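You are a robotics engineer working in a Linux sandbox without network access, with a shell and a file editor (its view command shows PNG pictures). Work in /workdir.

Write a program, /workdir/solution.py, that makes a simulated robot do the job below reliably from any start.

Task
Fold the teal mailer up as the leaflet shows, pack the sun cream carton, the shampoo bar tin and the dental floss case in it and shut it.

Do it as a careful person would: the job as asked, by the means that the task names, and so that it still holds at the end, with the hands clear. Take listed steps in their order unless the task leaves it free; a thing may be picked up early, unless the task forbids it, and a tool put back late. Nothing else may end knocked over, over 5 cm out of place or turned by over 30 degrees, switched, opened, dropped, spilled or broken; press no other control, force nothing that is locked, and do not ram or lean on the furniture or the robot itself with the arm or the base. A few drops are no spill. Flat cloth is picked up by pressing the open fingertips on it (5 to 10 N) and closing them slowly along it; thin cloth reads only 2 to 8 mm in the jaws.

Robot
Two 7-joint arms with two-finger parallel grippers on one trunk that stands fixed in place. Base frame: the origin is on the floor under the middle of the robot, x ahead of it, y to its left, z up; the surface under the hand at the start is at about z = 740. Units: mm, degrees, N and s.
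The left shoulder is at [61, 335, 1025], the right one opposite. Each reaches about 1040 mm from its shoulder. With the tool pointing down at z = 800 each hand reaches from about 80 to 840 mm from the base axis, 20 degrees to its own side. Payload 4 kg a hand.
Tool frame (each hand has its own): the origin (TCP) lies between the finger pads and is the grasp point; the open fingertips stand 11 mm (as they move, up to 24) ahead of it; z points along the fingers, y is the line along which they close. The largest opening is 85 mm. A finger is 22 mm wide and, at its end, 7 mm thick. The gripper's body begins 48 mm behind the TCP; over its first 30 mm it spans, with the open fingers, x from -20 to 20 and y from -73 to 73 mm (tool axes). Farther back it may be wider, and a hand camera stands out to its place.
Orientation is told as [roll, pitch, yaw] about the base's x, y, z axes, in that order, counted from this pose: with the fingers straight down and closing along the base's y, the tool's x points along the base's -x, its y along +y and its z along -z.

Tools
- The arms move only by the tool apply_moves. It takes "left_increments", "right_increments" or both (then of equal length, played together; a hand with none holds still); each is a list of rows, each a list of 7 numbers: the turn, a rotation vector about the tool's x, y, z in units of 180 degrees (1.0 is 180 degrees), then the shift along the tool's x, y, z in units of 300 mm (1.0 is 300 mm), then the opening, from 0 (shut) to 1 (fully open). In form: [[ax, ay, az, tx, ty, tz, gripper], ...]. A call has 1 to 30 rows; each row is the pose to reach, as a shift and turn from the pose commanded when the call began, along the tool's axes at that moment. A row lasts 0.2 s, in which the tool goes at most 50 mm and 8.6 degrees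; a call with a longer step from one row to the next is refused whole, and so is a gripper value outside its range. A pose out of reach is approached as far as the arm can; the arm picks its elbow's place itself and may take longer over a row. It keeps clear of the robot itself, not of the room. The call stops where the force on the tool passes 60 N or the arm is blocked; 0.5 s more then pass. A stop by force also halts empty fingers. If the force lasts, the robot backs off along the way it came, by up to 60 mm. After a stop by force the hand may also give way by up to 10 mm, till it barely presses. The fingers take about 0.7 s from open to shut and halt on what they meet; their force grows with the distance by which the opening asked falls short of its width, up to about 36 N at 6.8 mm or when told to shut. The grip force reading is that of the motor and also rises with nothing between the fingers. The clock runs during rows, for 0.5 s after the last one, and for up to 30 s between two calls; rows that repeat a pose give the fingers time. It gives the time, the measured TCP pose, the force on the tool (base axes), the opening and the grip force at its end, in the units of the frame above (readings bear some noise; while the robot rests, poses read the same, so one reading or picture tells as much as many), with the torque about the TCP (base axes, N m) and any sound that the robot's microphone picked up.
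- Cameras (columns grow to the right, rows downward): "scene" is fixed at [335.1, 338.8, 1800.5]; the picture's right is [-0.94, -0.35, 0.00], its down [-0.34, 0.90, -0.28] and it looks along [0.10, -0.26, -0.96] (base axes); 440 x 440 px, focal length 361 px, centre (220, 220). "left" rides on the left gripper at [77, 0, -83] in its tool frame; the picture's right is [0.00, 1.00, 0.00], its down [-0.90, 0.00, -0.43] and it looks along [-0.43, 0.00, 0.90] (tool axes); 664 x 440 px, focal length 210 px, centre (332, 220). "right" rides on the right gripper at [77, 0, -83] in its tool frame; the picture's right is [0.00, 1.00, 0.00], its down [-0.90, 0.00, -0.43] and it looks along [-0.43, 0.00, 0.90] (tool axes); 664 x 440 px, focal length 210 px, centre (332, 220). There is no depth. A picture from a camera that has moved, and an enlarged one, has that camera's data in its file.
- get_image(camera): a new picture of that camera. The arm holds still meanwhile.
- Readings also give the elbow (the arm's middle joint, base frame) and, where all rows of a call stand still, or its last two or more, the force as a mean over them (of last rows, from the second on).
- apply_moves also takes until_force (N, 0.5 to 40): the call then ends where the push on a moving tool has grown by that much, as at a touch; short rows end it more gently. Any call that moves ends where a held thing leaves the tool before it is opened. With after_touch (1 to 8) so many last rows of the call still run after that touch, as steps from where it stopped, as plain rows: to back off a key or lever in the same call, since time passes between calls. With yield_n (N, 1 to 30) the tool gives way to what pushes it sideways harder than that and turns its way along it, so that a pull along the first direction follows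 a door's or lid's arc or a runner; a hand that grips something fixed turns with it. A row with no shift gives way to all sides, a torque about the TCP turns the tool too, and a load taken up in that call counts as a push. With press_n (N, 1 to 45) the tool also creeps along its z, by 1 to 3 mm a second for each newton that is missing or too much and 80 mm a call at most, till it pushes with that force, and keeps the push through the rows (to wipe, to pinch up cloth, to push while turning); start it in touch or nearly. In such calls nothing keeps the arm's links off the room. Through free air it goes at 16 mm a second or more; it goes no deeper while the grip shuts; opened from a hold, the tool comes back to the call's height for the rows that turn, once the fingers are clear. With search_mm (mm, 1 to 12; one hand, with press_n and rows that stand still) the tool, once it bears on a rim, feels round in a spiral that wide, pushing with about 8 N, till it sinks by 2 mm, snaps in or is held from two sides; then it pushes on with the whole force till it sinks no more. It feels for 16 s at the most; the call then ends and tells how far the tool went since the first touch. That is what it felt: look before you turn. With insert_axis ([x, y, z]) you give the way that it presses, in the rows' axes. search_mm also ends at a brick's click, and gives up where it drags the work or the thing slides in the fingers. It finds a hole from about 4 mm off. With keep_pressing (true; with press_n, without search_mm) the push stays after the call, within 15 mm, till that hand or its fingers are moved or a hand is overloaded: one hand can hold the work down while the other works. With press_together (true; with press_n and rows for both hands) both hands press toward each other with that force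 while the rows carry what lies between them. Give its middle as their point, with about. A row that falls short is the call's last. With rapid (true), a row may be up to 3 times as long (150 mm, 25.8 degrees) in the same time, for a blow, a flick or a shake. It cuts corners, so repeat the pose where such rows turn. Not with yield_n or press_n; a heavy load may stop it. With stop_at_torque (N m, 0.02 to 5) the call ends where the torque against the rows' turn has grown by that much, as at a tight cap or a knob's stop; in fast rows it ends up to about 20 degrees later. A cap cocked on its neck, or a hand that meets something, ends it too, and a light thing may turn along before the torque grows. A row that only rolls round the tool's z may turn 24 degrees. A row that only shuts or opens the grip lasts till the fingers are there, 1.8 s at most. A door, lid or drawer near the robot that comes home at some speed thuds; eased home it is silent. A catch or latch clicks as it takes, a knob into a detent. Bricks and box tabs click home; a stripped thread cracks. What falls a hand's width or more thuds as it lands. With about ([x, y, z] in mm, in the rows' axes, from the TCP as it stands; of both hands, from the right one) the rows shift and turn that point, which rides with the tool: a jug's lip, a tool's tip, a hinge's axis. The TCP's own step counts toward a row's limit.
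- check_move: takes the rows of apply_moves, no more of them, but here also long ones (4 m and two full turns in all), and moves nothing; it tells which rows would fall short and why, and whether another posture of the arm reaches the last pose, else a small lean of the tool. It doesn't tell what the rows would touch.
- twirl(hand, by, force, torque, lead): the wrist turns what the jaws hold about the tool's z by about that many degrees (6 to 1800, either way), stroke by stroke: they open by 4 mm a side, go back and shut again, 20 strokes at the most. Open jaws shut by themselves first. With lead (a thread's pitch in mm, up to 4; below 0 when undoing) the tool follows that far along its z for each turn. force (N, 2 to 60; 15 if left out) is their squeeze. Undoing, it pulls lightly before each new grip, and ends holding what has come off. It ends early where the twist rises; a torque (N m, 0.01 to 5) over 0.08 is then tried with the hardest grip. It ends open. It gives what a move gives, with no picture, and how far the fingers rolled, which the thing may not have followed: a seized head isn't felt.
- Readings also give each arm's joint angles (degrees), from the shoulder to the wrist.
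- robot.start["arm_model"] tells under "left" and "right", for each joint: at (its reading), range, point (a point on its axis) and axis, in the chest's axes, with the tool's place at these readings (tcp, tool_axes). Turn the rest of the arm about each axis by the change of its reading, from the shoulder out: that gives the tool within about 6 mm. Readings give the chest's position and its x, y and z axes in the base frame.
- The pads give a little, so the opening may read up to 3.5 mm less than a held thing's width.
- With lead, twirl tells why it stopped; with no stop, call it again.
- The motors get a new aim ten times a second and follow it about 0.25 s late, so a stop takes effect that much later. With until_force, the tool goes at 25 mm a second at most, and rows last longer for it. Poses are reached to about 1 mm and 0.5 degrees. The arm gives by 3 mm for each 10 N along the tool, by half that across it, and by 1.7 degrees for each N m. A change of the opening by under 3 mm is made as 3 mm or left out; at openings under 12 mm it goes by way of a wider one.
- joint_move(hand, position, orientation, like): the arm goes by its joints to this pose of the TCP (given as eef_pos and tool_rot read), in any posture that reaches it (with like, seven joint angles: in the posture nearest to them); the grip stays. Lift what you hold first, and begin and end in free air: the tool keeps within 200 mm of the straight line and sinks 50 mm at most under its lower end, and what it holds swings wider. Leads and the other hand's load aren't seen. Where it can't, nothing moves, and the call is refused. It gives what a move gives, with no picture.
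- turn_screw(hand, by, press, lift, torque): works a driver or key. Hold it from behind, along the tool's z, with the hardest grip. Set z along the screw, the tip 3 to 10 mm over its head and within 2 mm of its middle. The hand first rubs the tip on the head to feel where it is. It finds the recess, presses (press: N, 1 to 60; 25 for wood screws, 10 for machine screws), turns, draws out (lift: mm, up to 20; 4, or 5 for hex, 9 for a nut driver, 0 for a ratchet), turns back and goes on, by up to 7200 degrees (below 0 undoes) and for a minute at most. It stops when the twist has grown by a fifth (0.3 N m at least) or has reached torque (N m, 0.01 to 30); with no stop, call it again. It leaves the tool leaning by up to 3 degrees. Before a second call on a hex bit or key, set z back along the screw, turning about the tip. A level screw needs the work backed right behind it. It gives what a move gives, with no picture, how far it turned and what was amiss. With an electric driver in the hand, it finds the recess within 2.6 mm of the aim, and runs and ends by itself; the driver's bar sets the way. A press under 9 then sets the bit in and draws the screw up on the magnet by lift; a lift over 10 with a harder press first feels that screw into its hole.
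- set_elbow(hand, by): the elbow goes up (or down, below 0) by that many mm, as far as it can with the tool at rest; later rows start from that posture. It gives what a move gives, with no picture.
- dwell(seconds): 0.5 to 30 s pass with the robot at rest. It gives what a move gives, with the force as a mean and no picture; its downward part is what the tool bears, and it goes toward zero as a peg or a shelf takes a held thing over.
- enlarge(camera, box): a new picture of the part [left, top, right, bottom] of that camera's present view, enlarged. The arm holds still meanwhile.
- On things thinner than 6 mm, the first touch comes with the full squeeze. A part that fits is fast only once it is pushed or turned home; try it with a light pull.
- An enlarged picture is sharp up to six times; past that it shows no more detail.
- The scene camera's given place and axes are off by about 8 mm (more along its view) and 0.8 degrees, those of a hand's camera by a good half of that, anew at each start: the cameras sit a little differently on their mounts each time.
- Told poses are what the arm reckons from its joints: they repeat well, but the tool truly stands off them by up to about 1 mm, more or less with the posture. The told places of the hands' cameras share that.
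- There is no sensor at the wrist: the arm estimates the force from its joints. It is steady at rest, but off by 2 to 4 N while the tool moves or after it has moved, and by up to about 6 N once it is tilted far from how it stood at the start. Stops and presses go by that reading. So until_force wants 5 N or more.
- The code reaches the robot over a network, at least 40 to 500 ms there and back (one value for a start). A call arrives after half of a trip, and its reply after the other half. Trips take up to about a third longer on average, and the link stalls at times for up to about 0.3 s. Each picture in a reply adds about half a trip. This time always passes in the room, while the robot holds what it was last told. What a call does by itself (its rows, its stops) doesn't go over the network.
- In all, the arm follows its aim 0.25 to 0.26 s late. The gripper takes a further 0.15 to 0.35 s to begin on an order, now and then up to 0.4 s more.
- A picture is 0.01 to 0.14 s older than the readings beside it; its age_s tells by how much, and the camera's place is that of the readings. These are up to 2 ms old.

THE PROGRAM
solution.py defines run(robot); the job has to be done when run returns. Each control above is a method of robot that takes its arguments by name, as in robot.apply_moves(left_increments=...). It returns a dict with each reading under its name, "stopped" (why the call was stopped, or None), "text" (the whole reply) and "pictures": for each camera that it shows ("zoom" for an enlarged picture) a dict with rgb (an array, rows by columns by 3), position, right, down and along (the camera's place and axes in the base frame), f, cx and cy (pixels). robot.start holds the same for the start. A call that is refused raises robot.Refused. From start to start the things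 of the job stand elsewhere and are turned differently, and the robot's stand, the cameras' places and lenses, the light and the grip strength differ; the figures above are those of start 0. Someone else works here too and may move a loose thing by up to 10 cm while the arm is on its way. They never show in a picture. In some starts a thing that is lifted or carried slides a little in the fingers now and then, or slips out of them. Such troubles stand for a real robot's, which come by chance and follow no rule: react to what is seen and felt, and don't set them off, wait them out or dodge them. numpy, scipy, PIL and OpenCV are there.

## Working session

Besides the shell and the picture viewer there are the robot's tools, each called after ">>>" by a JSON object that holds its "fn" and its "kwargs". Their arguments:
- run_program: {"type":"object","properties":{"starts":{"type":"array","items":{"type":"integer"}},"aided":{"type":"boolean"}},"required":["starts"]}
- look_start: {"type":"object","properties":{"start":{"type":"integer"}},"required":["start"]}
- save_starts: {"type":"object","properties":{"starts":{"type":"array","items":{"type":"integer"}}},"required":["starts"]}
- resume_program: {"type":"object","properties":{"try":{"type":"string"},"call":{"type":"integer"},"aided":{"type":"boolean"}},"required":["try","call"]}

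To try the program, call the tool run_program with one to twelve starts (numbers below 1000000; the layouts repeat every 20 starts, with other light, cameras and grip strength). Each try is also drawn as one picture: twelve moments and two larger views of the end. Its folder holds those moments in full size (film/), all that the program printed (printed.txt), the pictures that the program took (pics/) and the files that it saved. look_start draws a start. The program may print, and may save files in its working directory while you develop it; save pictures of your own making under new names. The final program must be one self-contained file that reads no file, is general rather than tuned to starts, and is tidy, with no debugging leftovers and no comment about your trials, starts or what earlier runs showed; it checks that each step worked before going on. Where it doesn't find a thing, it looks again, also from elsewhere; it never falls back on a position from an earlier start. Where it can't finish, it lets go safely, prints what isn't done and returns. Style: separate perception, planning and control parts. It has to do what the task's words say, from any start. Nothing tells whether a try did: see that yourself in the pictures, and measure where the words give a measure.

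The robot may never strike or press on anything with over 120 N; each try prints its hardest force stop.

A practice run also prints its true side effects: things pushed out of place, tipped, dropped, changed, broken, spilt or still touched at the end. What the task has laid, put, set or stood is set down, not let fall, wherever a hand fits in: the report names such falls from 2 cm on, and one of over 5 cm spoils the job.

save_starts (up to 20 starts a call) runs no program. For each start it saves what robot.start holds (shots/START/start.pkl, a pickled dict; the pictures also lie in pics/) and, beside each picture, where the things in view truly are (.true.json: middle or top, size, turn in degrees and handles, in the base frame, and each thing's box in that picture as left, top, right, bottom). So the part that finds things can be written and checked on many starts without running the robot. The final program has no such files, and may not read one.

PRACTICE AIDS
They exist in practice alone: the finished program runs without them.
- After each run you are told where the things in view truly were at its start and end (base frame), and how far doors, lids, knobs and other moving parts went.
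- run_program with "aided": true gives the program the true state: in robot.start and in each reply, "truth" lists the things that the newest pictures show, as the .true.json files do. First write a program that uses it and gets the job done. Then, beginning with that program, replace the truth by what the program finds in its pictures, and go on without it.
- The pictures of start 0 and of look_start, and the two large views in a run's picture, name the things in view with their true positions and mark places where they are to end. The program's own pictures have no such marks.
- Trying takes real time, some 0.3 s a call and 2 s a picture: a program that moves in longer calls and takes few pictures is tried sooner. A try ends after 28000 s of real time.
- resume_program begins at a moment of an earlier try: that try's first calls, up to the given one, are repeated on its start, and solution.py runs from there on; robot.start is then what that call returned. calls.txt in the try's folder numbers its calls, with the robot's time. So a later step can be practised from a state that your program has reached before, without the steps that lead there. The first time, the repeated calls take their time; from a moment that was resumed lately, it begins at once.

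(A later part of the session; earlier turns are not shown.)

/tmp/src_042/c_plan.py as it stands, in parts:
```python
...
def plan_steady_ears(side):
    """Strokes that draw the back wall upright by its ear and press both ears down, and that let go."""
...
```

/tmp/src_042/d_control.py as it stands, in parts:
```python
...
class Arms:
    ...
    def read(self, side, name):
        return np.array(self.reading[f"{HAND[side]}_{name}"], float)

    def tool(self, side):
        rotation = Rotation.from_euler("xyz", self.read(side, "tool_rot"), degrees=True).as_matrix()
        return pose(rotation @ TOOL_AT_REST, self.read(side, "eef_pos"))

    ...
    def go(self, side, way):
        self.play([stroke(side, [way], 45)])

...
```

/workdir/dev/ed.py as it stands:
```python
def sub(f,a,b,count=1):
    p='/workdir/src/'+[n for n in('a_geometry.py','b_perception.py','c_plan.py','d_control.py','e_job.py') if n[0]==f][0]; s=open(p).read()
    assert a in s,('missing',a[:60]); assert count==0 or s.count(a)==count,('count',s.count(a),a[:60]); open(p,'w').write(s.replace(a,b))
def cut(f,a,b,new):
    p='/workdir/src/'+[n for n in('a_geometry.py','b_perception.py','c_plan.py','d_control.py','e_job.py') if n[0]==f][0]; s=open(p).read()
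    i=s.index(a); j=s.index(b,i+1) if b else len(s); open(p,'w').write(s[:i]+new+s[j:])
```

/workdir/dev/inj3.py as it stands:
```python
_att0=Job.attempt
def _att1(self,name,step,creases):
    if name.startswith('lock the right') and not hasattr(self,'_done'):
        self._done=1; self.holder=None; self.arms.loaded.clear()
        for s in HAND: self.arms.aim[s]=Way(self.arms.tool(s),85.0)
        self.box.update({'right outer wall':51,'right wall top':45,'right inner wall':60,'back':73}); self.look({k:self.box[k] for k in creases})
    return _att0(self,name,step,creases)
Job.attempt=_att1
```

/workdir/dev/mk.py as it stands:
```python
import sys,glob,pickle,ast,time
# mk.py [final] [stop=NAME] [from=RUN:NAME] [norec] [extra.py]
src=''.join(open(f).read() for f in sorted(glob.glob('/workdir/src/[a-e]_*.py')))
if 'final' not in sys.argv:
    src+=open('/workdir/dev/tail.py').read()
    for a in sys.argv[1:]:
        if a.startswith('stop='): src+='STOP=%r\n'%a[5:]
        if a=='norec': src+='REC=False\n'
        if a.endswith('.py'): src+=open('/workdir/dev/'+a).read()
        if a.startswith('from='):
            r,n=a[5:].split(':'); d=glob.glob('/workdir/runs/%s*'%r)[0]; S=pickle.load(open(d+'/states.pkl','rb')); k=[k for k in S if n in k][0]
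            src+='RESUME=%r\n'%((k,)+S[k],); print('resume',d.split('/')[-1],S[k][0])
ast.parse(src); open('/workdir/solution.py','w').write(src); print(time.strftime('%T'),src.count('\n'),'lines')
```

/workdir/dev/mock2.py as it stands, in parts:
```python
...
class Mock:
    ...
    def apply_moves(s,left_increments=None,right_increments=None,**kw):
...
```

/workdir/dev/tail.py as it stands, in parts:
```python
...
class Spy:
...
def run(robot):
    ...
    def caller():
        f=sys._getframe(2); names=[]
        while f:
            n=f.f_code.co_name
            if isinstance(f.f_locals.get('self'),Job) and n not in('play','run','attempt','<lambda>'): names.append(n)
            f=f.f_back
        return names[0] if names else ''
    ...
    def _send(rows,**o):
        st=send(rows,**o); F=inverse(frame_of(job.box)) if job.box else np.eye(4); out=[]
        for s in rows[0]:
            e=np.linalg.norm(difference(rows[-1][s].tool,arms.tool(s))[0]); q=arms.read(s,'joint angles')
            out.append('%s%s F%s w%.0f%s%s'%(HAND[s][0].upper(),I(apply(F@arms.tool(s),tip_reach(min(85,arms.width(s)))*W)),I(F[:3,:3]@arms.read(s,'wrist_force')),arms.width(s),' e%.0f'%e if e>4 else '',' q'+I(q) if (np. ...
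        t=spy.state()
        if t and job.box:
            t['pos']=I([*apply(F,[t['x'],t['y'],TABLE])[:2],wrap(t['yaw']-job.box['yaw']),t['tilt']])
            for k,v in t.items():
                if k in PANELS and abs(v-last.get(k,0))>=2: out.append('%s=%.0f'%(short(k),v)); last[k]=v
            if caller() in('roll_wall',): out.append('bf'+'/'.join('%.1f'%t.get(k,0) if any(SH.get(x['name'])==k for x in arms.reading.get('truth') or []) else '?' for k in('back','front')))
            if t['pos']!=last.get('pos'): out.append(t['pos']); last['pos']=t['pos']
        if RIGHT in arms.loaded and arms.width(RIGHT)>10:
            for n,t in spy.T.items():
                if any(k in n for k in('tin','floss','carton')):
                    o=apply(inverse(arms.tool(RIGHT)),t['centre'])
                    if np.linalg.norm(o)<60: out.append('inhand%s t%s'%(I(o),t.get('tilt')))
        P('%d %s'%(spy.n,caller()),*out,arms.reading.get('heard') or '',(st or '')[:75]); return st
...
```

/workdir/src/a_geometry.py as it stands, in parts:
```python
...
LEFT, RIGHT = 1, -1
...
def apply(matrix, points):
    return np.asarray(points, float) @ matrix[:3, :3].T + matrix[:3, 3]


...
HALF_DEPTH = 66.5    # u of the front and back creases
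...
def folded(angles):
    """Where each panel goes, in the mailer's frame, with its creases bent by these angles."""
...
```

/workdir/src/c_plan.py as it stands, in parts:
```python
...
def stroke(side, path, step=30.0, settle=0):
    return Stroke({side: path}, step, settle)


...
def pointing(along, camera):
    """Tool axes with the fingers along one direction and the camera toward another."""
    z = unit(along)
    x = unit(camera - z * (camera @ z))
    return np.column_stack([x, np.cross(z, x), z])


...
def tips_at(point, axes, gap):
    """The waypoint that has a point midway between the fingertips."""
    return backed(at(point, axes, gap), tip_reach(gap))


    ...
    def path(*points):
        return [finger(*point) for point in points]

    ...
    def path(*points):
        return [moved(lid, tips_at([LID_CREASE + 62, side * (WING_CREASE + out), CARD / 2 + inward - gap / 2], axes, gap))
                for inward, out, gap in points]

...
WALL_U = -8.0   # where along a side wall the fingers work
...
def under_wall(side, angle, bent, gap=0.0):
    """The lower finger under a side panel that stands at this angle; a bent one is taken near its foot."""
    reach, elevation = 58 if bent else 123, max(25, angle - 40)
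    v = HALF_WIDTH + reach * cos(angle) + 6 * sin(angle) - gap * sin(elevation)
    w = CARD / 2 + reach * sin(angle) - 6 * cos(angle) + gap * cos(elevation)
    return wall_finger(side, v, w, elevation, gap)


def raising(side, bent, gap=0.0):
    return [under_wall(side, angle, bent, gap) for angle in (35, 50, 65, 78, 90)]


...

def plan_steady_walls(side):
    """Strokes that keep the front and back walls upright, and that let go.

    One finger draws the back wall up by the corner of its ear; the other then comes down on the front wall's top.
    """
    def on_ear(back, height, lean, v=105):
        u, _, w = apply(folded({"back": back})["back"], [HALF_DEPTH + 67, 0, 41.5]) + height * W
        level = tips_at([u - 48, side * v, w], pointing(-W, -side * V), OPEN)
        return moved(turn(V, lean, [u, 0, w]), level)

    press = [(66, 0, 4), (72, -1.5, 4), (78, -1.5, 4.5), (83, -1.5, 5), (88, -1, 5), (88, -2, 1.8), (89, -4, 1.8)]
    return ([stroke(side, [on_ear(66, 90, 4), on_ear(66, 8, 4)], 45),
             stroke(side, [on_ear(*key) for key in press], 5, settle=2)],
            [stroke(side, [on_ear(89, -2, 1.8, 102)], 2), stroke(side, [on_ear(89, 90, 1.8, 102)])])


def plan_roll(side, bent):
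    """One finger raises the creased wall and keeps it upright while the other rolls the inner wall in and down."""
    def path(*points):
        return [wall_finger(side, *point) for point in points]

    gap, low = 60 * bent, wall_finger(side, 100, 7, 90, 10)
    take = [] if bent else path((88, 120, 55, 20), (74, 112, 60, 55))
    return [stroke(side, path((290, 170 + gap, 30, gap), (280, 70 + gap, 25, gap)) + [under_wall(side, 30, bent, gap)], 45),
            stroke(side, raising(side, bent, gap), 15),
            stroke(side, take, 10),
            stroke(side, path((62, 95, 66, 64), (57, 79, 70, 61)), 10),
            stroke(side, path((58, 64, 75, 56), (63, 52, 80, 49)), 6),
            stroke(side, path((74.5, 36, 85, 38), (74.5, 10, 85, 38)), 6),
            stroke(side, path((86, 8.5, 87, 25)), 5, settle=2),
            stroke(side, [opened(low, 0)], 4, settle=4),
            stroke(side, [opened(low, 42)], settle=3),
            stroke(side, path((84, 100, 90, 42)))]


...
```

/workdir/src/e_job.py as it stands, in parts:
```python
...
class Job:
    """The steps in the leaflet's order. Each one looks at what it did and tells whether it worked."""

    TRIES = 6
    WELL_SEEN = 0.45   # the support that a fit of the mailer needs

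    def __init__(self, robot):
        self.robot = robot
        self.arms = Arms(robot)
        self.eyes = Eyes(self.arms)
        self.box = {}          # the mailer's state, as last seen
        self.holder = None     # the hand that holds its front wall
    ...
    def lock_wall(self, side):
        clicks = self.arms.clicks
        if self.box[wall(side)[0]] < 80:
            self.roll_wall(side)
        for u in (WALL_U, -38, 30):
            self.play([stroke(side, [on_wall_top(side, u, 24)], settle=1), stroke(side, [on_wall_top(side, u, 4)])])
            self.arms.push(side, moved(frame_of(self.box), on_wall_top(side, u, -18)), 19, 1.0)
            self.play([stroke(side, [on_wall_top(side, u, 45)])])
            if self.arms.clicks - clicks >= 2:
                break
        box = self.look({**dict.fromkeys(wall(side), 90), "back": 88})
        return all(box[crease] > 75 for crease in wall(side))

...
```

>>> {"fn": "resume_program", "kwargs": {"try": "047_start38", "call": 140, "aided": true}}

```text
start 38: the program ran to its end; ended at 739 s after 216 calls; force stops 0; side effects: none; picture: runs/055_start38/film.png
truly, at the start (base frame, mm): teal mailer middle [443.0, 238.0, 741.0], turned -85.0 degrees; sun cream carton middle [475.0, -141.0, 756.0], turned -86.0 degrees; teal mailer inside top [447.0, 238.0, 743.0], turned -85.0 degrees; shampoo bar tin middle [555.0, -128.0, 755.0], turned -97.0 degrees; dental floss case middle [640.0, -147.0, 754.0], turned -83.0 degrees; teal mailer back wall middle [546.0, 248.0, 741.0], turned to -0.0 degrees (shut 90.0, open 0.0); toiletry board middle [560.0, -140.0, 745.0], turned -89.0 degrees; teal mailer right back ear middle [557.0, 113.0, 741.0], turned to 0.0 degrees (shut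 90.0, open 0.0); teal mailer right outer wall middle [457.0, 93.0, 741.0], turned to 0.0 degrees (shut 90.0, open 0.0); teal mailer front wall middle [341.0, 228.0, 741.0], turned to 0.0 degrees (shut 90.0, open 0.0); teal mailer lid middle [646.0, 257.0, 741.0], turned to 0.0 degrees (shut 90.0, open 0.0); teal mailer left back ear middle [531.0, 382.0, 741.0], turned to 0.0 degrees (shut 90.0, open 0.0); teal mailer left outer wall middle [429.0, 382.0, 741.0], turned to 0.0 degrees (shut 90.0, open 0.0); teal mailer right wall top middle [461.0, 54.0, 741.0], turned to 0.0 degrees (shut 90.0, open 0.0); teal mailer right lid wing middle [659.0, 133.0, 741.0], turned to 0.0 degrees (shut 90.0, open 0.0); teal mailer right front ear middle [355.0, 94.0, 741.0], turned to -0.0 degrees (shut 90.0, open 0.0)
truly, at the end (base frame, mm): teal mailer middle [440.0, 271.0, 741.0], turned -89.0 degrees; sun cream carton middle [475.0, -141.0, 756.0], turned -86.0 degrees; teal mailer inside top [444.0, 271.0, 743.0], turned -89.0 degrees; shampoo bar tin middle [555.0, -128.0, 755.0], turned -97.0 degrees; dental floss case middle [640.0, -147.0, 754.0], turned -83.0 degrees; teal mailer right wall top middle [442.0, 117.0, 802.0], turned to 40.7 degrees (shut 90.0, open 0.0); teal mailer right inner wall middle [442.0, 151.0, 818.0], turned to 67.1 degrees (shut 90.0, open 0.0); teal mailer right lid wing middle [572.0, 148.0, 862.0], turned to -0.9 degrees (shut 90.0, open 0.0); teal mailer left lid wing middle [568.0, 397.0, 862.0], turned to 0.7 degrees (shut 90.0, open 0.0); teal mailer left inner wall middle [438.0, 495.0, 743.0], turned to 0.6 degrees (shut 90.0, open 0.0); teal mailer right outer wall middle [442.0, 140.0, 770.0], turned to 51.2 degrees (shut 90.0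, open 0.0); teal mailer left back ear middle [488.0, 385.0, 784.0], turned to 73.6 degrees (shut 90.0, open 0.0); teal mailer right back ear middle [490.0, 165.0, 784.0], turned to 86.0 degrees (shut 90.0, open 0.0); teal mailer right front ear middle [401.0, 164.0, 780.0], turned to 86.9 degrees (shut 90.0, open 0.0); teal mailer left wall top middle [438.0, 456.0, 742.0], turned to 0.5 degrees (shut 90.0, open 0.0); teal mailer left front ear middle [398.0, 381.0, 780.0], turned to 79.8 degrees (shut 90.0, open 0.0)
truly, parts that move: teal mailer back wall turns from 90 (shut) to 0 (open) degrees: -0 at the start, -0 to 92 on the way, 72.8 at the end; teal mailer right back ear turns from 90 (shut) to 0 (open) degrees: 0 at the start, 0 to 101.9 on the way, 86 at the end; teal mailer right outer wall turns from 90 (shut) to 0 (open) degrees: 0 at the start, 0 to 90.2 on the way, 51.2 at the end; teal mailer front wall turns from 90 (shut) to 0 (open) degrees: 0 at the start, 0 to 92 on the way, 83.1 at the end; teal mailer lid turns from 90 (shut) to 0 (open) degrees: 0 at the start, -22.2 to 0 on the way, -22.2 at the end; teal mailer left back ear turns from 90 (shut) to 0 (open) degrees: 0 at the start, 0 to 87.2 on the way, 73.6 at the end; teal mailer left outer wall turns from 90 (shut) to 0 (open) degrees: 0 at the start, 0 to 4.3 on the way, 0.6 at the end; teal mailer right wall top turns from 90 (shut) to 0 (open) degrees: 0 at the start, 0 to 76.3 on the way, 40.7 at the end
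Could not lock the right wall: it does not look right
Could not lock the right wall: it does not look right
Could not lock the right wall: it does not look right
Could not lock the right wall: it does not look right
Could not lock the right wall: it does not look right
Could not lock the right wall: it does not look right
Not done: lock the right wall, crease the left wall, lock the left wall, slide the mailer over for packing, pack the shampoo bar tin, pack the dental floss case, pack the sun cream carton, fold the tuck flap, fold in the right wing, fold in the left wing, shut the lid
```

```bash
cd /workdir/dev; W=200 ./lg 055 "roll_wall|lock_wall|!!|LOOK" | sed 's/ q\[[^]]*\]//' | head -36
```

```text
## 055_start38
101 LOOK fit_ 2: s0.91 err[-0.1 0.1 0.5] rO=53/51 rW=49/42 rI=64/59 0.3s
104 roll_wall L[10 105 89] F[-2 1 0] w83 bf?/90.0 [1 -2 -1 0]  
105 roll_wall L[-21 105 71] F[-3 0 12] w85 e4 bf?/90.3 [0 -2 -1 0]  
108 roll_wall R[-8 -149 52] F[3 0 1] w60 bf?/92.0  
109 roll_wall R[-8 -92 79] F[1 -1 0] w60 rO=85 rBE=89 rFE=90 bf?/92.0  
110 roll_wall R[-9 -87 69] F[1 -3 1] w61 bf?/92.0 [1 -1 -1 0]  
111 roll_wall R[-9 -87 48] F[0 0 2] w49 rW=51 rI=73 rO=89 B=85 bf85.2/91.3 [2 -1 -1 0]  
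112 roll_wall R[-8 -93 9] F[0 1 4] w38 rW=62 rI=96 bf85.3/91.2  
113 roll_wall R[-9 -98 8] F[0 1 -1] w25 rI=105 bf85.4/91.2  
114 roll_wall R[-8 -105 7] F[0 1 0] w9 rW=69 rI=112 bf85.7/91.1 [2 0 -1 0]  
115 roll_wall R[-9 -105 9] F[0 0 0] w42 rW=66 rI=100 bf85.9/91.0  
116 roll_wall R[-9 -105 101] F[0 -1 1] w42 rW=43 rI=64 rO=61 rBE=86 lBE=80 lFE=84 F=90 lO=4 bf?/89.8 [2 -8 -2 4]  
117 roll_wall L[-21 102 69] F[-2 -1 5] w84 rO=51 rFE=87 F=87 lO=2 bf?/87.4 [1 -8 -2 2]  
118 roll_wall L[-21 102 160] F[-2 0 0] w83 F=83 B=73 bf72.8/83.2 [1 -8 -2 0]  
119 roll_wall L[2 241 233] F[1 3 1] w83 bf72.8/83.2  
120 lock_wall R[-9 -103 100] F[0 -1 0] w0  
121 lock_wall R[-9 -103 85] F[0 -1 10] w0 e5 rI=68 rBE=89  
122 lock_wall R[-8 -96 83] F[0 -1 3] w0 e26 rW=40 rI=72 rO=57 rBE=100  stopped in row 20 (right hand): the force on the tool changed by as much as
123 lock_wall R[-8 -105 120] F[-1 -1 0] w0 rI=63 rO=51 rBE=86  
124 lock_wall R[-37 -104 100] F[1 0 1] w0  
125 lock_wall R[-38 -102 85] F[0 0 9] w0 e5 rW=43 rI=68 rBE=88  
126 lock_wall R[-38 -97 83] F[0 -1 3] w0 e26 rW=40 rI=72 rO=56 rBE=98  stopped in row 19 (right hand): the force on the tool changed by as much as
127 lock_wall R[-38 -105 120] F[0 -1 0] w0 rI=63 rO=51 rBE=86  
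128 lock_wall R[30 -105 99] F[0 -1 0] w0  
129 lock_wall R[30 -102 85] F[-1 0 10] w0 e6 rW=42 rI=69 rBE=89  
130 lock_wall R[30 -96 84] F[-1 -2 3] w0 e27 rW=39 rI=73 rO=57 rBE=99  stopped in row 19 (right hand): the force on the tool changed by as much as
131 lock_wall R[30 -105 120] F[-1 0 -1] w0 rI=63 rO=51 rBE=86  
135 LOOK fit_ 2: s0.90 err[0.2 -0.7 0.2] B=73/73 rO=52/51 rW=66/39 rI=73/63 0.3s
!! Could not lock the right wall: it does not look right
137 LOOK fit_ 2: s0.91 err[0.5 -0.7 0.2] rFE=54/87 rO=53/51 rW=49/39 rI=69/63 0.3s
140 roll_wall L[9 105 90] F[-1 1 0] w83 bf?/89.6  
141 roll_wall L[-20 105 70] F[-2 0 9] w84 rBE=88 bf?/90.1 [0 0 0 0]  
144 roll_wall R[-8 -149 53] F[2 -1 1] w60 bf?/89.9  
145 roll_wall R[-9 -91 79] F[1 -1 1] w60 rO=84 rFE=89 bf?/? [0 0 0 1]  
146 roll_wall R[-8 -86 69] F[1 -2 2] w61 bf?/89.9 [0 0 0 0]  
```

```bash
cd /workdir/dev; W=170 ./lg 055 "roll_wall" | sed 's/ q\[[^]]*\]//' | grep -E "L\[-2[01] 105|w9 |w42|R\[-. -1[45]|w38" | cut -c1-130 | tail -32
```

```text
112 roll_wall R[-8 -93 9] F[0 1 4] w38 rW=62 rI=96 bf85.3/91.2  
114 roll_wall R[-8 -105 7] F[0 1 0] w9 rW=69 rI=112 bf85.7/91.1 [2 0 -1 0]  
115 roll_wall R[-9 -105 9] F[0 0 0] w42 rW=66 rI=100 bf85.9/91.0  
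116 roll_wall R[-9 -105 101] F[0 -1 1] w42 rW=43 rI=64 rO=61 rBE=86 lBE=80 lFE=84 F=90 lO=4 bf?/89.8 [2 -8 -2 4]  
141 roll_wall L[-20 105 70] F[-2 0 9] w84 rBE=88 bf?/90.1 [0 0 0 0]  
144 roll_wall R[-8 -149 53] F[2 -1 1] w60 bf?/89.9  
148 roll_wall R[-9 -93 9] F[-1 1 6] w38 rW=60 rI=97 bf91.2/89.9  
150 roll_wall R[-9 -105 7] F[1 -1 1] w9 rW=68 rI=112 rO=90 bf?/89.8  
151 roll_wall R[-9 -105 9] F[-1 1 2] w42 rW=65 rI=100 bf?/90.0  
152 roll_wall R[-9 -105 100] F[0 -1 -2] w42 rW=42 rI=65 rO=51 bf?/? [0 -1 0 0]  
180 roll_wall R[-9 -150 53] F[3 0 1] w60 bf?/90.2  
184 roll_wall R[-9 -94 9] F[1 -1 4] w38 rW=60 rI=98 bf91.2/90.4  
186 roll_wall R[-9 -106 8] F[0 3 0] w9 rW=66 rI=114 rO=90 bf?/90.3  
187 roll_wall R[-9 -106 10] F[0 1 0] w42 rI=102 bf?/90.3  
188 roll_wall R[-8 -105 100] F[0 -1 0] w42 rW=45 rI=72 rO=77 bf?/? [0 -3 0 1]  
213 roll_wall L[-20 105 70] F[-3 -1 9] w84 rBE=88 bf?/90.3 [-1 0 0 0]  
216 roll_wall R[-9 -149 53] F[3 0 1] w59 bf?/90.8  
220 roll_wall R[-9 -93 9] F[0 -1 3] w38 rW=60 rI=98 bf91.2/90.6  
222 roll_wall R[-8 -105 8] F[0 1 3] w9 rW=67 rI=113 rO=90 bf?/90.6  
223 roll_wall R[-9 -105 9] F[-2 1 0] w42 rW=65 rI=101 bf?/90.6  
224 roll_wall R[-8 -106 101] F[0 -1 1] w42 rW=42 rI=67 rO=51 bf?/? [0 -4 0 2]  
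249 roll_wall L[-20 105 70] F[-2 0 10] w84 bf?/89.8 [1 0 0 0]  
252 roll_wall R[-8 -149 52] F[1 0 2] w60 bf?/90.5  
258 roll_wall R[-7 -105 7] F[0 1 1] w9 rW=68 rI=112 lBE=75 bf?/90.8 [0 0 -1 0]  
259 roll_wall R[-8 -104 9] F[-1 1 1] w42 rW=65 rI=101 bf?/90.8  
260 roll_wall R[-7 -105 101] F[0 1 -1] w42 rW=42 rI=67 rO=51 bf?/90.7 [1 -3 -1 2]  
285 roll_wall L[-20 105 69] F[-1 -1 10] w84 rBE=88 bf?/90.1  
288 roll_wall R[-8 -150 53] F[2 -1 1] w60 F=92 bf?/92.0  
292 roll_wall R[-8 -93 9] F[-1 0 5] w38 rW=61 rI=97 bf91.0/91.2  
294 roll_wall R[-8 -105 7] F[1 2 0] w9 rW=67 rI=113 bf?/91.1  
295 roll_wall R[-8 -105 9] F[1 2 1] w42 rW=65 rI=101 bf?/91.1  
296 roll_wall R[-8 -105 100] F[0 1 -1] w42 rW=42 rI=67 rO=51 lFE=80 bf?/91.2 [0 -3 0 2]  
```

```bash
cd /workdir/dev; cat > /tmp/e.py <<'EOF'
from ed import *
cut('c','def plan_steady_walls(side):','def plan_roll(','''def plan_steady_ears(side):
    """Strokes that draw the back wall upright by its ear and keep both ears down by their corners, and that let go."""
    def on_ear(back, height, v=107):
        u, _, w = apply(folded({"back": back})["back"], [HALF_DEPTH + 67, 0, 41.5])
        return tips_at([u - 28, side * v, w + height], pointing(-W, -side * V), 49)

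    press = [(66, 0), (72, -1), (78, -1.2), (83, -1.3), (88.5, -1.3)]
    return ([stroke(side, [on_ear(66, 90), on_ear(66, 8)], 45),
             stroke(side, [on_ear(*key) for key in press], 5, settle=2)],
            [stroke(side, [on_ear(88.5, -1.3, 103)], 2), stroke(side, [on_ear(88.5, 90, 103)])])


''')
sub('e','plan_steady_walls','plan_steady_ears')
sub('c','''    take = [] if bent else path((88, 120, 55, 20), (74, 112, 60, 55))
    return [stroke(side, path((290, 170 + gap, 30, gap), (280, 70 + gap, 25, gap)) + [under_wall(side, 30, bent, gap)], 45),
            stroke(side, raising(side, bent, gap), 15),
            stroke(side, take, 10),
''','''    take = [stroke(side, path((88, 120, 55, 20), (74, 112, 60, 55)), 10)]
    if bent:   # the wall's top is creased anew, by a push on its inner edge
        take = [stroke(side, path((92, 92, 42, 28), (100.5, 83, 42, 15)), 8, settle=1),
                stroke(side, path((100, 62, 42, 15)), 3, settle=12),
                stroke(side, path((100, 82, 42, 15), (92, 92, 42, 28), (68, 100, 52, 56)), 8)]
    return [stroke(side, path((290, 170 + gap, 30, gap), (280, 70 + gap, 25, gap)) + [under_wall(side, 30, bent, gap)], 45),
            stroke(side, raising(side, bent, gap), 15),
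            *take,
''')
sub('e','''    TRIES = 6''','''    TRIES = 6''')
EOF
PYTHONPATH=. python3 /tmp/e.py
python3 - <<'EOF'
s=open('tail.py').read()
s=s.replace("""            if t['pos']!=last.get('pos')""","""            if caller()=='roll_wall' and LEFT in rows[0]: out.append('z%.1f'%(arms.tool(LEFT)[2,3]-740))
            if t['pos']!=last.get('pos')""")
open('tail.py','w').write(s)
EOF
echo "Job.TRIES=1" >> inj3.py
python3 mk.py "stop=crease the left" "from=047_start38:lock the right" norec inj3.py
```

```text
resume 047_start38 99
09:46:09 1710 lines
```

>>> {"fn": "resume_program", "kwargs": {"try": "047_start38", "call": 140, "aided": true}}

```text
start 38: the program ran to its end; ended at 368 s after 39 calls; force stops 0; side effects: none; picture: runs/056_start38/film.png
truly, at the start (base frame, mm): teal mailer middle [443.0, 238.0, 741.0], turned -85.0 degrees; sun cream carton middle [475.0, -141.0, 756.0], turned -86.0 degrees; teal mailer inside top [447.0, 238.0, 743.0], turned -85.0 degrees; shampoo bar tin middle [555.0, -128.0, 755.0], turned -97.0 degrees; dental floss case middle [640.0, -147.0, 754.0], turned -83.0 degrees; teal mailer back wall middle [546.0, 248.0, 741.0], turned to -0.0 degrees (shut 90.0, open 0.0); toiletry board middle [560.0, -140.0, 745.0], turned -89.0 degrees; teal mailer right back ear middle [557.0, 113.0, 741.0], turned to 0.0 degrees (shut 90.0, open 0.0); teal mailer right outer wall middle [457.0, 93.0, 741.0], turned to 0.0 degrees (shut 90.0, open 0.0); teal mailer front wall middle [341.0, 228.0, 741.0], turned to 0.0 degrees (shut 90.0, open 0.0); teal mailer lid middle [646.0, 257.0, 741.0], turned to 0.0 degrees (shut 90.0, open 0.0); teal mailer left back ear middle [531.0, 382.0, 741.0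], turned to 0.0 degrees (shut 90.0, open 0.0); teal mailer left outer wall middle [429.0, 382.0, 741.0], turned to 0.0 degrees (shut 90.0, open 0.0); teal mailer right wall top middle [461.0, 54.0, 741.0], turned to 0.0 degrees (shut 90.0, open 0.0); teal mailer right lid wing middle [659.0, 133.0, 741.0], turned to 0.0 degrees (shut 90.0, open 0.0); teal mailer right front ear middle [355.0, 94.0, 741.0], turned to -0.0 degrees (shut 90.0, open 0.0)
truly, at the end (base frame, mm): teal mailer middle [439.0, 297.0, 741.0], turned -90.0 degrees; sun cream carton middle [475.0, -141.0, 756.0], turned -86.0 degrees; teal mailer inside top [443.0, 297.0, 743.0], turned -90.0 degrees; shampoo bar tin middle [555.0, -128.0, 755.0], turned -97.0 degrees; dental floss case middle [640.0, -147.0, 754.0], turned -83.0 degrees; teal mailer right wall top middle [439.0, 144.0, 802.0], turned to 42.3 degrees (shut 90.0, open 0.0); teal mailer right inner wall middle [439.0, 177.0, 818.0], turned to 65.2 degrees (shut 90.0, open 0.0); teal mailer left lid wing middle [566.0, 422.0, 863.0], turned to 0.9 degrees (shut 90.0, open 0.0); teal mailer right lid wing middle [567.0, 173.0, 863.0], turned to 0.9 degrees (shut 90.0, open 0.0); teal mailer left inner wall middle [438.0, 522.0, 743.0], turned to 0.8 degrees (shut 90.0, open 0.0); teal mailer right outer wall middle [439.0, 166.0, 770.0], turned to 51.3 degrees (shut 90.0, open 0.0); teal mailer left back ear middle [486.0, 405.0, 784.0], turned to 85.1 degrees (shut 90.0, open 0.0); teal mailer left wall top middle [438.0, 482.0, 742.0], turned to 0.8 degrees (shut 90.0, open 0.0); teal mailer right back ear middle [487.0, 191.0, 784.0], turned to 86.0 degrees (shut 90.0, open 0.0); teal mailer left front ear middle [398.0,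 404.0, 780.0], turned to 87.4 degrees (shut 90.0, open 0.0); teal mailer right front ear middle [398.0, 191.0, 780.0], turned to 86.9 degrees (shut 90.0, open 0.0)
truly, parts that move: teal mailer back wall turns from 90 (shut) to 0 (open) degrees: -0 at the start, -0 to 89 on the way, 73.1 at the end; teal mailer right back ear turns from 90 (shut) to 0 (open) degrees: 0 at the start, 0 to 95.2 on the way, 86 at the end; teal mailer right outer wall turns from 90 (shut) to 0 (open) degrees: 0 at the start, 0 to 90.3 on the way, 51.3 at the end; teal mailer front wall turns from 90 (shut) to 0 (open) degrees: 0 at the start, 0 to 90.4 on the way, 83.1 at the end; teal mailer lid turns from 90 (shut) to 0 (open) degrees: 0 at the start, -20.9 to 0 on the way, -20.9 at the end; teal mailer left back ear turns from 90 (shut) to 0 (open) degrees: 0 at the start, 0 to 87.7 on the way, 85.1 at the end; teal mailer left outer wall turns from 90 (shut) to 0 (open) degrees: 0 at the start, 0 to 1.1 on the way, 0.1 at the end; teal mailer right wall top turns from 90 (shut) to 0 (open) degrees: 0 at the start, 0 to 72.8 on the way, 42.3 at the end
Could not lock the right wall: it does not look right
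Not done: lock the right wall, crease the left wall, lock the left wall, slide the mailer over for packing, pack the shampoo bar tin, pack the dental floss case, pack the sun cream carton, fold the tuck flap, fold in the right wing, fold in the left wing, shut the lid
```

```bash
cd /workdir/dev; W=200 ./lg 056 "roll_wall|lock_wall|!!|LOOK" | sed 's/ q\[[^]]*\]//' | head -26
```

```text
## 056_start38
101 LOOK fit_ 2: s0.91 err[-0.1 0.2 0.5] rO=53/51 rW=48/42 rI=62/59 0.3s
104 roll_wall L[29 108 87] F[-3 0 -1] w49 bf?/89.8 z108.2 [0 1 -1 0]  
105 roll_wall L[0 108 70] F[1 0 3] w49 bf?/90.1 z90.4 [0 0 -1 0]  
108 roll_wall R[-8 -149 52] F[2 -1 2] w60 bf?/?  
109 roll_wall R[-8 -92 78] F[0 -2 2] w60 rO=83 rBE=89 rFE=89 bf?/? [0 1 -1 0]  
110 roll_wall R[-8 -106 78] F[2 0 2] w15 rW=44 lBE=87 lFE=91 bf?/? [0 3 -1 1]  
111 roll_wall R[-8 -103 67] F[0 -2 17] w18 e10 rW=73 rI=72 rO=88 bf?/? [0 3 -1 0]  
112 roll_wall R[-8 -90 83] F[0 -2 0] w56 rW=42 rI=59 rO=84 bf?/?  
113 roll_wall R[-9 -86 69] F[1 -2 1] w62 rO=81 bf?/?  
114 roll_wall R[-8 -87 48] F[-1 0 3] w50 rI=83 rO=83 bf?/90.1  
115 roll_wall R[-8 -93 9] F[0 0 3] w38 rW=65 rI=95 rO=89 lBE=84 lFE=87 bf?/90.2 [0 1 -1 0]  
116 roll_wall R[-9 -99 8] F[0 1 0] w25 rI=102 bf?/90.3 [0 0 -1 0]  
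117 roll_wall R[-9 -105 7] F[0 1 0] w9 rW=70 rI=110 bf?/90.3 [1 0 -1 0]  
118 roll_wall R[-9 -105 9] F[0 0 0] w42 bf?/90.4 [0 0 -1 0]  
119 roll_wall R[-8 -105 100] F[0 -1 -1] w42 bf?/?  
120 roll_wall L[0 105 69] F[-1 2 5] w49 lBE=88 lFE=91 bf?/? z90.1  
121 roll_wall L[0 104 159] F[-1 0 0] w49 lBE=85 lFE=88 bf?/90.4 z180.3  
122 roll_wall L[2 242 233] F[1 0 0] w85 B=84 bf83.5/90.4 z239.6  
123 lock_wall R[-8 -104 100] F[0 -1 0] w0  
124 lock_wall R[-8 -105 80] F[-1 0 0] w0  
125 lock_wall R[-8 -104 79] F[-2 -2 4] w0 e21 rW=53 rI=65 F=84 [1 1 -1 0]  stopped in row 16 (right hand): the force on the tool changed by as much as
126 lock_wall R[-8 -104 119] F[0 -1 -2] w0 rW=42 rO=51 rBE=86 rFE=87 B=73  
127 lock_wall R[-39 -104 98] F[0 -1 1] w0  
128 lock_wall R[-39 -103 82] F[-1 -1 8] w0 rI=68  
129 lock_wall R[-39 -98 82] F[0 -1 3] w0 e25 rO=54 rBE=95  stopped in row 18 (right hand): the force on the tool changed by as much as
```

```bash
cd /workdir/dev; cat > /tmp/e.py <<'EOF'
from ed import *
sub('c','''                stroke(side, path((100, 62, 42, 15)), 3, settle=12),
''','''                stroke(side, path((100, 62, 42, 15)), 3, settle=2),
                stroke(side, path((99, 55, 42, 14)), 3, settle=2),
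                stroke(side, path((98, 48, 42, 13)), 3, settle=12),
''')
sub('e','''        for u in (WALL_U, -38, 30):''','''        for u in (WALL_U, -38, 30):''')
EOF
PYTHONPATH=. python3 /tmp/e.py
python3 mk.py "stop=crease the left" "from=047_start38:lock the right" norec inj3.py
```

```text
resume 047_start38 99
09:47:58 1712 lines
```

>>> {"fn": "resume_program", "kwargs": {"try": "047_start38", "call": 140, "aided": true}}

```text
start 38: the program ran to its end; ended at 371 s after 41 calls; force stops 0; side effects: none; picture: runs/057_start38/film.png
truly, at the start (base frame, mm): teal mailer middle [443.0, 238.0, 741.0], turned -85.0 degrees; sun cream carton middle [475.0, -141.0, 756.0], turned -86.0 degrees; teal mailer inside top [447.0, 238.0, 743.0], turned -85.0 degrees; shampoo bar tin middle [555.0, -128.0, 755.0], turned -97.0 degrees; dental floss case middle [640.0, -147.0, 754.0], turned -83.0 degrees; teal mailer back wall middle [546.0, 248.0, 741.0], turned to -0.0 degrees (shut 90.0, open 0.0); toiletry board middle [560.0, -140.0, 745.0], turned -89.0 degrees; teal mailer right back ear middle [557.0, 113.0, 741.0], turned to 0.0 degrees (shut 90.0, open 0.0); teal mailer right outer wall middle [457.0, 93.0, 741.0], turned to 0.0 degrees (shut 90.0, open 0.0); teal mailer front wall middle [341.0, 228.0, 741.0], turned to 0.0 degrees (shut 90.0, open 0.0); teal mailer lid middle [646.0, 257.0, 741.0], turned to 0.0 degrees (shut 90.0, open 0.0); teal mailer left back ear middle [531.0, 382.0, 741.0], turned to 0.0 degrees (shut 90.0, open 0.0); teal mailer left outer wall middle [429.0, 382.0, 741.0], turned to 0.0 degrees (shut 90.0, open 0.0); teal mailer right wall top middle [461.0, 54.0, 741.0], turned to 0.0 degrees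 (shut 90.0, open 0.0); teal mailer right lid wing middle [659.0, 133.0, 741.0], turned to 0.0 degrees (shut 90.0, open 0.0); teal mailer right front ear middle [355.0, 94.0, 741.0], turned to -0.0 degrees (shut 90.0, open 0.0)
truly, at the end (base frame, mm): teal mailer middle [438.0, 288.0, 741.0], turned -89.0 degrees; sun cream carton middle [475.0, -141.0, 756.0], turned -86.0 degrees; teal mailer inside top [442.0, 288.0, 743.0], turned -89.0 degrees; shampoo bar tin middle [555.0, -128.0, 755.0], turned -97.0 degrees; dental floss case middle [640.0, -147.0, 754.0], turned -83.0 degrees; teal mailer right wall top middle [439.0, 134.0, 802.0], turned to 39.9 degrees (shut 90.0, open 0.0); teal mailer right inner wall middle [439.0, 167.0, 821.0], turned to 62.5 degrees (shut 90.0, open 0.0); teal mailer right lid wing middle [568.0, 165.0, 863.0], turned to -0.3 degrees (shut 90.0, open 0.0); teal mailer left lid wing middle [565.0, 414.0, 863.0], turned to 0.9 degrees (shut 90.0, open 0.0); teal mailer right outer wall middle [439.0, 157.0, 770.0], turned to 51.2 degrees (shut 90.0, open 0.0); teal mailer left inner wall middle [435.0, 512.0, 743.0], turned to 0.8 degrees (shut 90.0, open 0.0); teal mailer right back ear middle [487.0, 182.0, 784.0], turned to 86.0 degrees (shut 90.0, open 0.0); teal mailer right front ear middle [398.0, 181.0, 780.0], turned to 86.9 degrees (shut 90.0, open 0.0); teal mailer left wall top middle [436.0, 473.0, 742.0], turned to 0.7 degrees (shut 90.0, open 0.0); teal mailer left back ear middle [485.0, 398.0, 784.0], turned to 82.1 degrees (shut 90.0, open 0.0); teal mailer left front ear middle [396.0, 394.0, 780.0], turned to 87.5 degrees (shut 90.0, open 0.0)
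truly, parts that move: teal mailer back wall turns from 90 (shut) to 0 (open) degrees: -0 at the start, -0 to 89.9 on the way, 72.9 at the end; teal mailer right back ear turns from 90 (shut) to 0 (open) degrees: 0 at the start, 0 to 100.3 on the way, 86 at the end; teal mailer right outer wall turns from 90 (shut) to 0 (open) degrees: 0 at the start, 0 to 90.3 on the way, 51.2 at the end; teal mailer front wall turns from 90 (shut) to 0 (open) degrees: 0 at the start, 0 to 90 on the way, 83.1 at the end; teal mailer lid turns from 90 (shut) to 0 (open) degrees: 0 at the start, -21.5 to 0 on the way, -21.5 at the end; teal mailer left back ear turns from 90 (shut) to 0 (open) degrees: 0 at the start, 0 to 85.9 on the way, 82.1 at the end; teal mailer left outer wall turns from 90 (shut) to 0 (open) degrees: 0 at the start, 0 to 0.8 on the way, 0.5 at the end; teal mailer right wall top turns from 90 (shut) to 0 (open) degrees: 0 at the start, 0 to 71.3 on the way, 39.9 at the end
Could not lock the right wall: it does not look right
Not done: lock the right wall, crease the left wall, lock the left wall, slide the mailer over for packing, pack the shampoo bar tin, pack the dental floss case, pack the sun cream carton, fold the tuck flap, fold in the right wing, fold in the left wing, shut the lid
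```

```bash
cd /workdir/dev; W=200 ./lg 057 "roll_wall|lock_wall|!!|LOOK" | sed 's/ q\[[^]]*\]//' | head -25 | tail -22
```

```text
105 roll_wall L[1 107 70] F[1 2 2] w49 bf?/90.0 z90.5  
108 roll_wall R[-9 -150 52] F[2 0 1] w60 bf?/?  
109 roll_wall R[-8 -92 79] F[1 -1 1] w60 rO=83 rBE=89 rFE=89 bf?/? [0 1 -1 0]  
110 roll_wall R[-8 -106 77] F[1 1 1] w12 rO=87 lBE=86 lFE=90 bf?/? [-1 1 -1 1]  
111 roll_wall R[-8 -103 68] F[1 -4 18] w18 e11 rW=64 rI=76 bf?/? [-1 1 -1 0]  
112 roll_wall R[-8 -102 67] F[0 -6 27] w18 e17 rW=71 rO=90 bf?/?  
113 roll_wall R[-8 -101 67] F[0 -10 36] w18 e23 rI=78 bf?/? [-1 2 -1 0]  
114 roll_wall R[-9 -91 83] F[2 -3 0] w56 rW=42 rI=59 rO=84 bf?/?  
115 roll_wall R[-8 -86 69] F[0 -2 2] w62 rO=82 bf?/?  
116 roll_wall R[-8 -87 48] F[0 -1 1] w50 rW=53 rI=74 bf?/89.2  
117 roll_wall R[-8 -94 8] F[-1 0 2] w39 rW=65 rI=95 rO=89 bf?/89.2  
118 roll_wall R[-9 -98 8] F[0 1 1] w25 rI=103 bf?/89.3  
119 roll_wall R[-8 -105 7] F[-1 0 1] w9 rW=70 rI=111 bf?/89.4 [-1 0 -1 0]  
120 roll_wall R[-8 -105 9] F[-1 1 0] w42 rW=67 rI=99 bf?/89.4  
121 roll_wall R[-8 -105 100] F[1 0 0] w42 rW=42 rI=62 rO=51 rFE=87 lBE=78 lFE=85 bf?/? [0 -7 0 0]  
122 roll_wall L[0 104 69] F[-2 2 5] w49 lBE=82 lFE=89 bf?/? z90.2  
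123 roll_wall L[0 103 160] F[0 0 1] w49 rBE=86 F=83 B=73 bf72.6/83.2 z180.5  
124 roll_wall L[2 242 234] F[2 3 -2] w85 bf72.6/83.2 z240.6  
125 lock_wall R[-8 -104 100] F[0 -2 0] w0  
126 lock_wall R[-9 -102 85] F[0 0 10] w0 e5 rI=68 rBE=89  
127 lock_wall R[-9 -96 84] F[-1 -2 4] w0 e27 rW=40 rI=72 rO=57 rBE=99  stopped in row 20 (right hand): the force on the tool changed by as much as
128 lock_wall R[-8 -104 120] F[0 0 0] w0 rI=62 rO=51 rBE=86  
```

```bash
cd /workdir/dev; cat > /tmp/e.py <<'EOF'
from ed import *
cut('c','''        take = [stroke(side, path((92, 92, 42, 28)''','''    return [stroke(side, path((290''','''        take = [stroke(side, path((92, 92, 42, 28), (101, 84, 45, 17)), 8, settle=3),
                stroke(side, path((101, 74, 45, 17)), 3, settle=1),
                stroke(side, path((100, 64, 45, 27)), 3, settle=2),
                stroke(side, path((99, 56, 45, 27)), 3, settle=2),
                stroke(side, path((98, 50, 45, 27)), 3, settle=12),
                stroke(side, path((98, 74, 45, 22), (92, 92, 45, 28), (68, 100, 52, 56)), 8)]
''')
EOF
PYTHONPATH=. python3 /tmp/e.py
python3 mk.py "stop=crease the left" "from=047_start38:lock the right" norec inj3.py
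```

```text
resume 047_start38 99
09:49:39 1713 lines
```

>>> {"fn": "resume_program", "kwargs": {"try": "047_start38", "call": 140, "aided": true}}

```text
start 38: the program ran to its end; ended at 337 s after 25 calls; force stops 1, the hardest at 66 N; side effects: none; picture: runs/058_start38/film.png
truly, at the start (base frame, mm): teal mailer middle [443.0, 238.0, 741.0], turned -85.0 degrees; sun cream carton middle [475.0, -141.0, 756.0], turned -86.0 degrees; teal mailer inside top [447.0, 238.0, 743.0], turned -85.0 degrees; shampoo bar tin middle [555.0, -128.0, 755.0], turned -97.0 degrees; dental floss case middle [640.0, -147.0, 754.0], turned -83.0 degrees; teal mailer back wall middle [546.0, 248.0, 741.0], turned to -0.0 degrees (shut 90.0, open 0.0); toiletry board middle [560.0, -140.0, 745.0], turned -89.0 degrees; teal mailer right back ear middle [557.0, 113.0, 741.0], turned to 0.0 degrees (shut 90.0, open 0.0); teal mailer right outer wall middle [457.0, 93.0, 741.0], turned to 0.0 degrees (shut 90.0, open 0.0); teal mailer front wall middle [341.0, 228.0, 741.0], turned to 0.0 degrees (shut 90.0, open 0.0); teal mailer lid middle [646.0, 257.0, 741.0], turned to 0.0 degrees (shut 90.0, open 0.0); teal mailer left back ear middle [531.0, 382.0, 741.0], turned to 0.0 degrees (shut 90.0, open 0.0); teal mailer left outer wall middle [429.0, 382.0, 741.0], turned to 0.0 degrees (shut 90.0, open 0.0); teal mailer right wall top middle [461.0, 54.0, 741.0], turned to 0.0 degrees (shut 90.0, open 0.0); teal mailer right lid wing middle [659.0, 133.0, 741.0], turned to 0.0 degrees (shut 90.0, open 0.0); teal mailer right front ear middle [355.0, 94.0, 741.0], turned to -0.0 degrees (shut 90.0, open 0.0)
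truly, at the end (base frame, mm): teal mailer middle [437.0, 340.0, 741.0], turned -91.0 degrees; sun cream carton middle [475.0, -141.0, 756.0], turned -86.0 degrees; teal mailer inside top [441.0, 340.0, 743.0], turned -91.0 degrees; shampoo bar tin middle [555.0, -128.0, 755.0], turned -97.0 degrees; dental floss case middle [640.0, -147.0, 754.0], turned -83.0 degrees; teal mailer right inner wall middle [436.0, 218.0, 821.0], turned to 59.4 degrees (shut 90.0, open 0.0); teal mailer right lid wing middle [564.0, 214.0, 863.0], turned to 0.9 degrees (shut 90.0, open 0.0); teal mailer right wall top middle [435.0, 186.0, 801.0], turned to 42.3 degrees (shut 90.0, open 0.0); teal mailer left lid wing middle [566.0, 463.0, 863.0], turned to 0.9 degrees (shut 90.0, open 0.0); teal mailer lid middle [565.0, 339.0, 862.0], turned to -21.2 degrees (shut 90.0, open 0.0); teal mailer right back ear middle [484.0, 232.0, 784.0], turned to 85.9 degrees (shut 90.0, open 0.0); teal mailer right front ear middle [395.0, 234.0, 780.0], turned to 86.6 degrees (shut 90.0, open 0.0); teal mailer tuck flap middle [626.0, 338.0, 939.0], turned to -0.0 degrees (shut 90.0, open 0.0); teal mailer right outer wall middle [436.0, 208.0, 770.0], turned to 50.6 degrees (shut 90.0, open 0.0); teal mailer left back ear middle [486.0, 447.0, 784.0], turned to 84.9 degrees (shut 90.0, open 0.0); teal mailer left front ear middle [397.0, 447.0, 780.0], turned to 87.2 degrees (shut 90.0, open 0.0)
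truly, parts that move: teal mailer back wall turns from 90 (shut) to 0 (open) degrees: -0 at the start, -0 to 87.5 on the way, 72.9 at the end; teal mailer right back ear turns from 90 (shut) to 0 (open) degrees: 0 at the start, 0 to 112.6 on the way, 85.9 at the end; teal mailer right outer wall turns from 90 (shut) to 0 (open) degrees: 0 at the start, 0 to 82.5 on the way, 50.6 at the end; teal mailer front wall turns from 90 (shut) to 0 (open) degrees: 0 at the start, 0 to 89.7 on the way, 83 at the end; teal mailer lid turns from 90 (shut) to 0 (open) degrees: 0 at the start, -21.2 to 0 on the way, -21.2 at the end; teal mailer left back ear turns from 90 (shut) to 0 (open) degrees: 0 at the start, 0 to 88.2 on the way, 84.9 at the end; teal mailer left outer wall turns from 90 (shut) to 0 (open) degrees: 0 at the start, 0 to 2.1 on the way, -0 at the end; teal mailer right wall top turns from 90 (shut) to 0 (open) degrees: 0 at the start, 0 to 58.9 on the way, 42.3 at the end
Could not lock the right wall: stopped in row 7 (right hand): the force on the tool passed its limit at 66 N (the readings are from after the stop); the commanded pose is now the measured one
Not done: lock the right wall, crease the left wall, lock the left wall, slide the mailer over for packing, pack the shampoo bar tin, pack the dental floss case, pack the sun cream carton, fold the tuck flap, fold in the right wing, fold in the left wing, shut the lid
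```

```bash
cd /workdir/dev; W=200 ./lg 058 "roll_wall|lock_wall|!!|LOOK" | sed 's/ q\[[^]]*\]//' | head -26 | tail -22
```

```text
## 058_start38
101 LOOK fit_ 2: s0.91 err[-0.1 0.2 0.5] rO=53/51 rW=48/42 rI=63/59 0.3s
104 roll_wall L[29 108 87] F[-1 0 0] w49 bf?/89.5 z108.4 [0 1 0 0]  
105 roll_wall L[0 107 70] F[1 0 3] w48 bf?/89.7 z90.5 [0 0 0 0]  
108 roll_wall R[-8 -150 52] F[3 -2 1] w60 bf?/?  
109 roll_wall R[-8 -92 79] F[1 -1 1] w60 rO=82 rBE=89 rFE=89 bf?/? [-1 1 -1 0]  
110 roll_wall R[-8 -108 78] F[3 0 2] w18 rW=49 rI=72 lBE=88 lFE=92 lO=2 bf?/? [-1 2 -1 2]  stopped in row 7 (right hand): the held thing left the tool; the commanded 
111 roll_wall R[-8 -106 71] F[2 -2 5] w17 rI=67 rO=78 lFE=90 bf?/? [-1 10 -1 0]  
112 roll_wall R[-8 -106 66] F[0 -1 18] w26 e12 rW=51 rI=64 rBE=91 lBE=85 bf?/?  
113 roll_wall R[-8 -103 65] F[0 -1 27] w28 e19 rW=55 rI=59 rBE=95 bf?/?  
114 roll_wall R[-8 -100 63] F[1 0 30] w30 e23 rW=59 rO=82 rBE=98 bf?/?  
115 roll_wall R[-8 -90 83] F[0 -2 0] w56 rW=42 rO=59 rBE=86 rFE=87 lFE=88 F=83 B=72 bf71.7/83.4 [0 34 -2 1]  
116 roll_wall R[-8 -84 73] F[1 0 5] w60 e5 rW=45 rI=64 rO=56 rBE=94 lO=-0 bf70.8/83.1 [1 38 -2 0]  
117 roll_wall R[-7 -76 74] F[0 3 30] w50 e28 rW=34 rI=76 rO=66 rBE=113 bf72.7/83.1  
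118 roll_wall R[-7 -75 76] F[2 -1 4] w40 e69 rW=40 rI=68 rBE=105 bf73.3/83.0 [-1 43 -2 0]  stopped in row 7 (right hand): the force on the tool passed its limit at 66
!! Could not lock the right wall: stopped in row 7 (right hand): the force on the tool passed its limit at 66 N (the readings are from after the stop); the commanded pose is now the measured one
!! Not done: lock the right wall, crease the left wall, lock the left wall, slide the mailer over for packing, pack the shampoo bar tin, pack the dental floss case, pack the sun cream carton, fold the
```

```bash
cd /workdir/dev; cat > /tmp/e.py <<'EOF'
from ed import *
cut('c','''    take = [stroke(side, path((88, 120''','''            stroke(side, path((62, 95''','''    take = [] if bent else path((88, 120, 55, 20), (74, 112, 60, 55))
    return [stroke(side, path((290, 170 + gap, 30, gap), (280, 70 + gap, 25, gap)) + [under_wall(side, 30, bent, gap)], 45),
            stroke(side, raising(side, bent, gap), 15),
            stroke(side, take, 10),
''')
EOF
PYTHONPATH=. python3 /tmp/e.py
cd /workdir; cat > solution.py <<'EOF'
import numpy as np
def show(r):
    d={t['name'][12:]:t['now'] for t in r.get('truth') or [] if 'now' in t}
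    print(np.round(r['right_eef_pos'],1),np.round(r['right_wrist_force']),r['right_width'],[d.get(k) for k in('right outer wall','right wall top','right inner wall','front wall','back wall')],r.get('heard'),r.get('stopped'))
def run(robot):
    show(robot.start)
    g=12.5/85
    def mv(y,z,g,n=3): show(robot.apply_moves(right_increments=[[0,0,0,0,y*(k+1)/n/300,z*(k+1)/n/300,g] for k in range(n)]))
    mv(0,0,g); mv(0,-16,g); mv(0,6,g); mv(0,6,g); mv(0,6,g)
    mv(0,0,18/85); mv(0,0,.5); mv(0,-90,.5)
EOF
```

```text
(no output)
```

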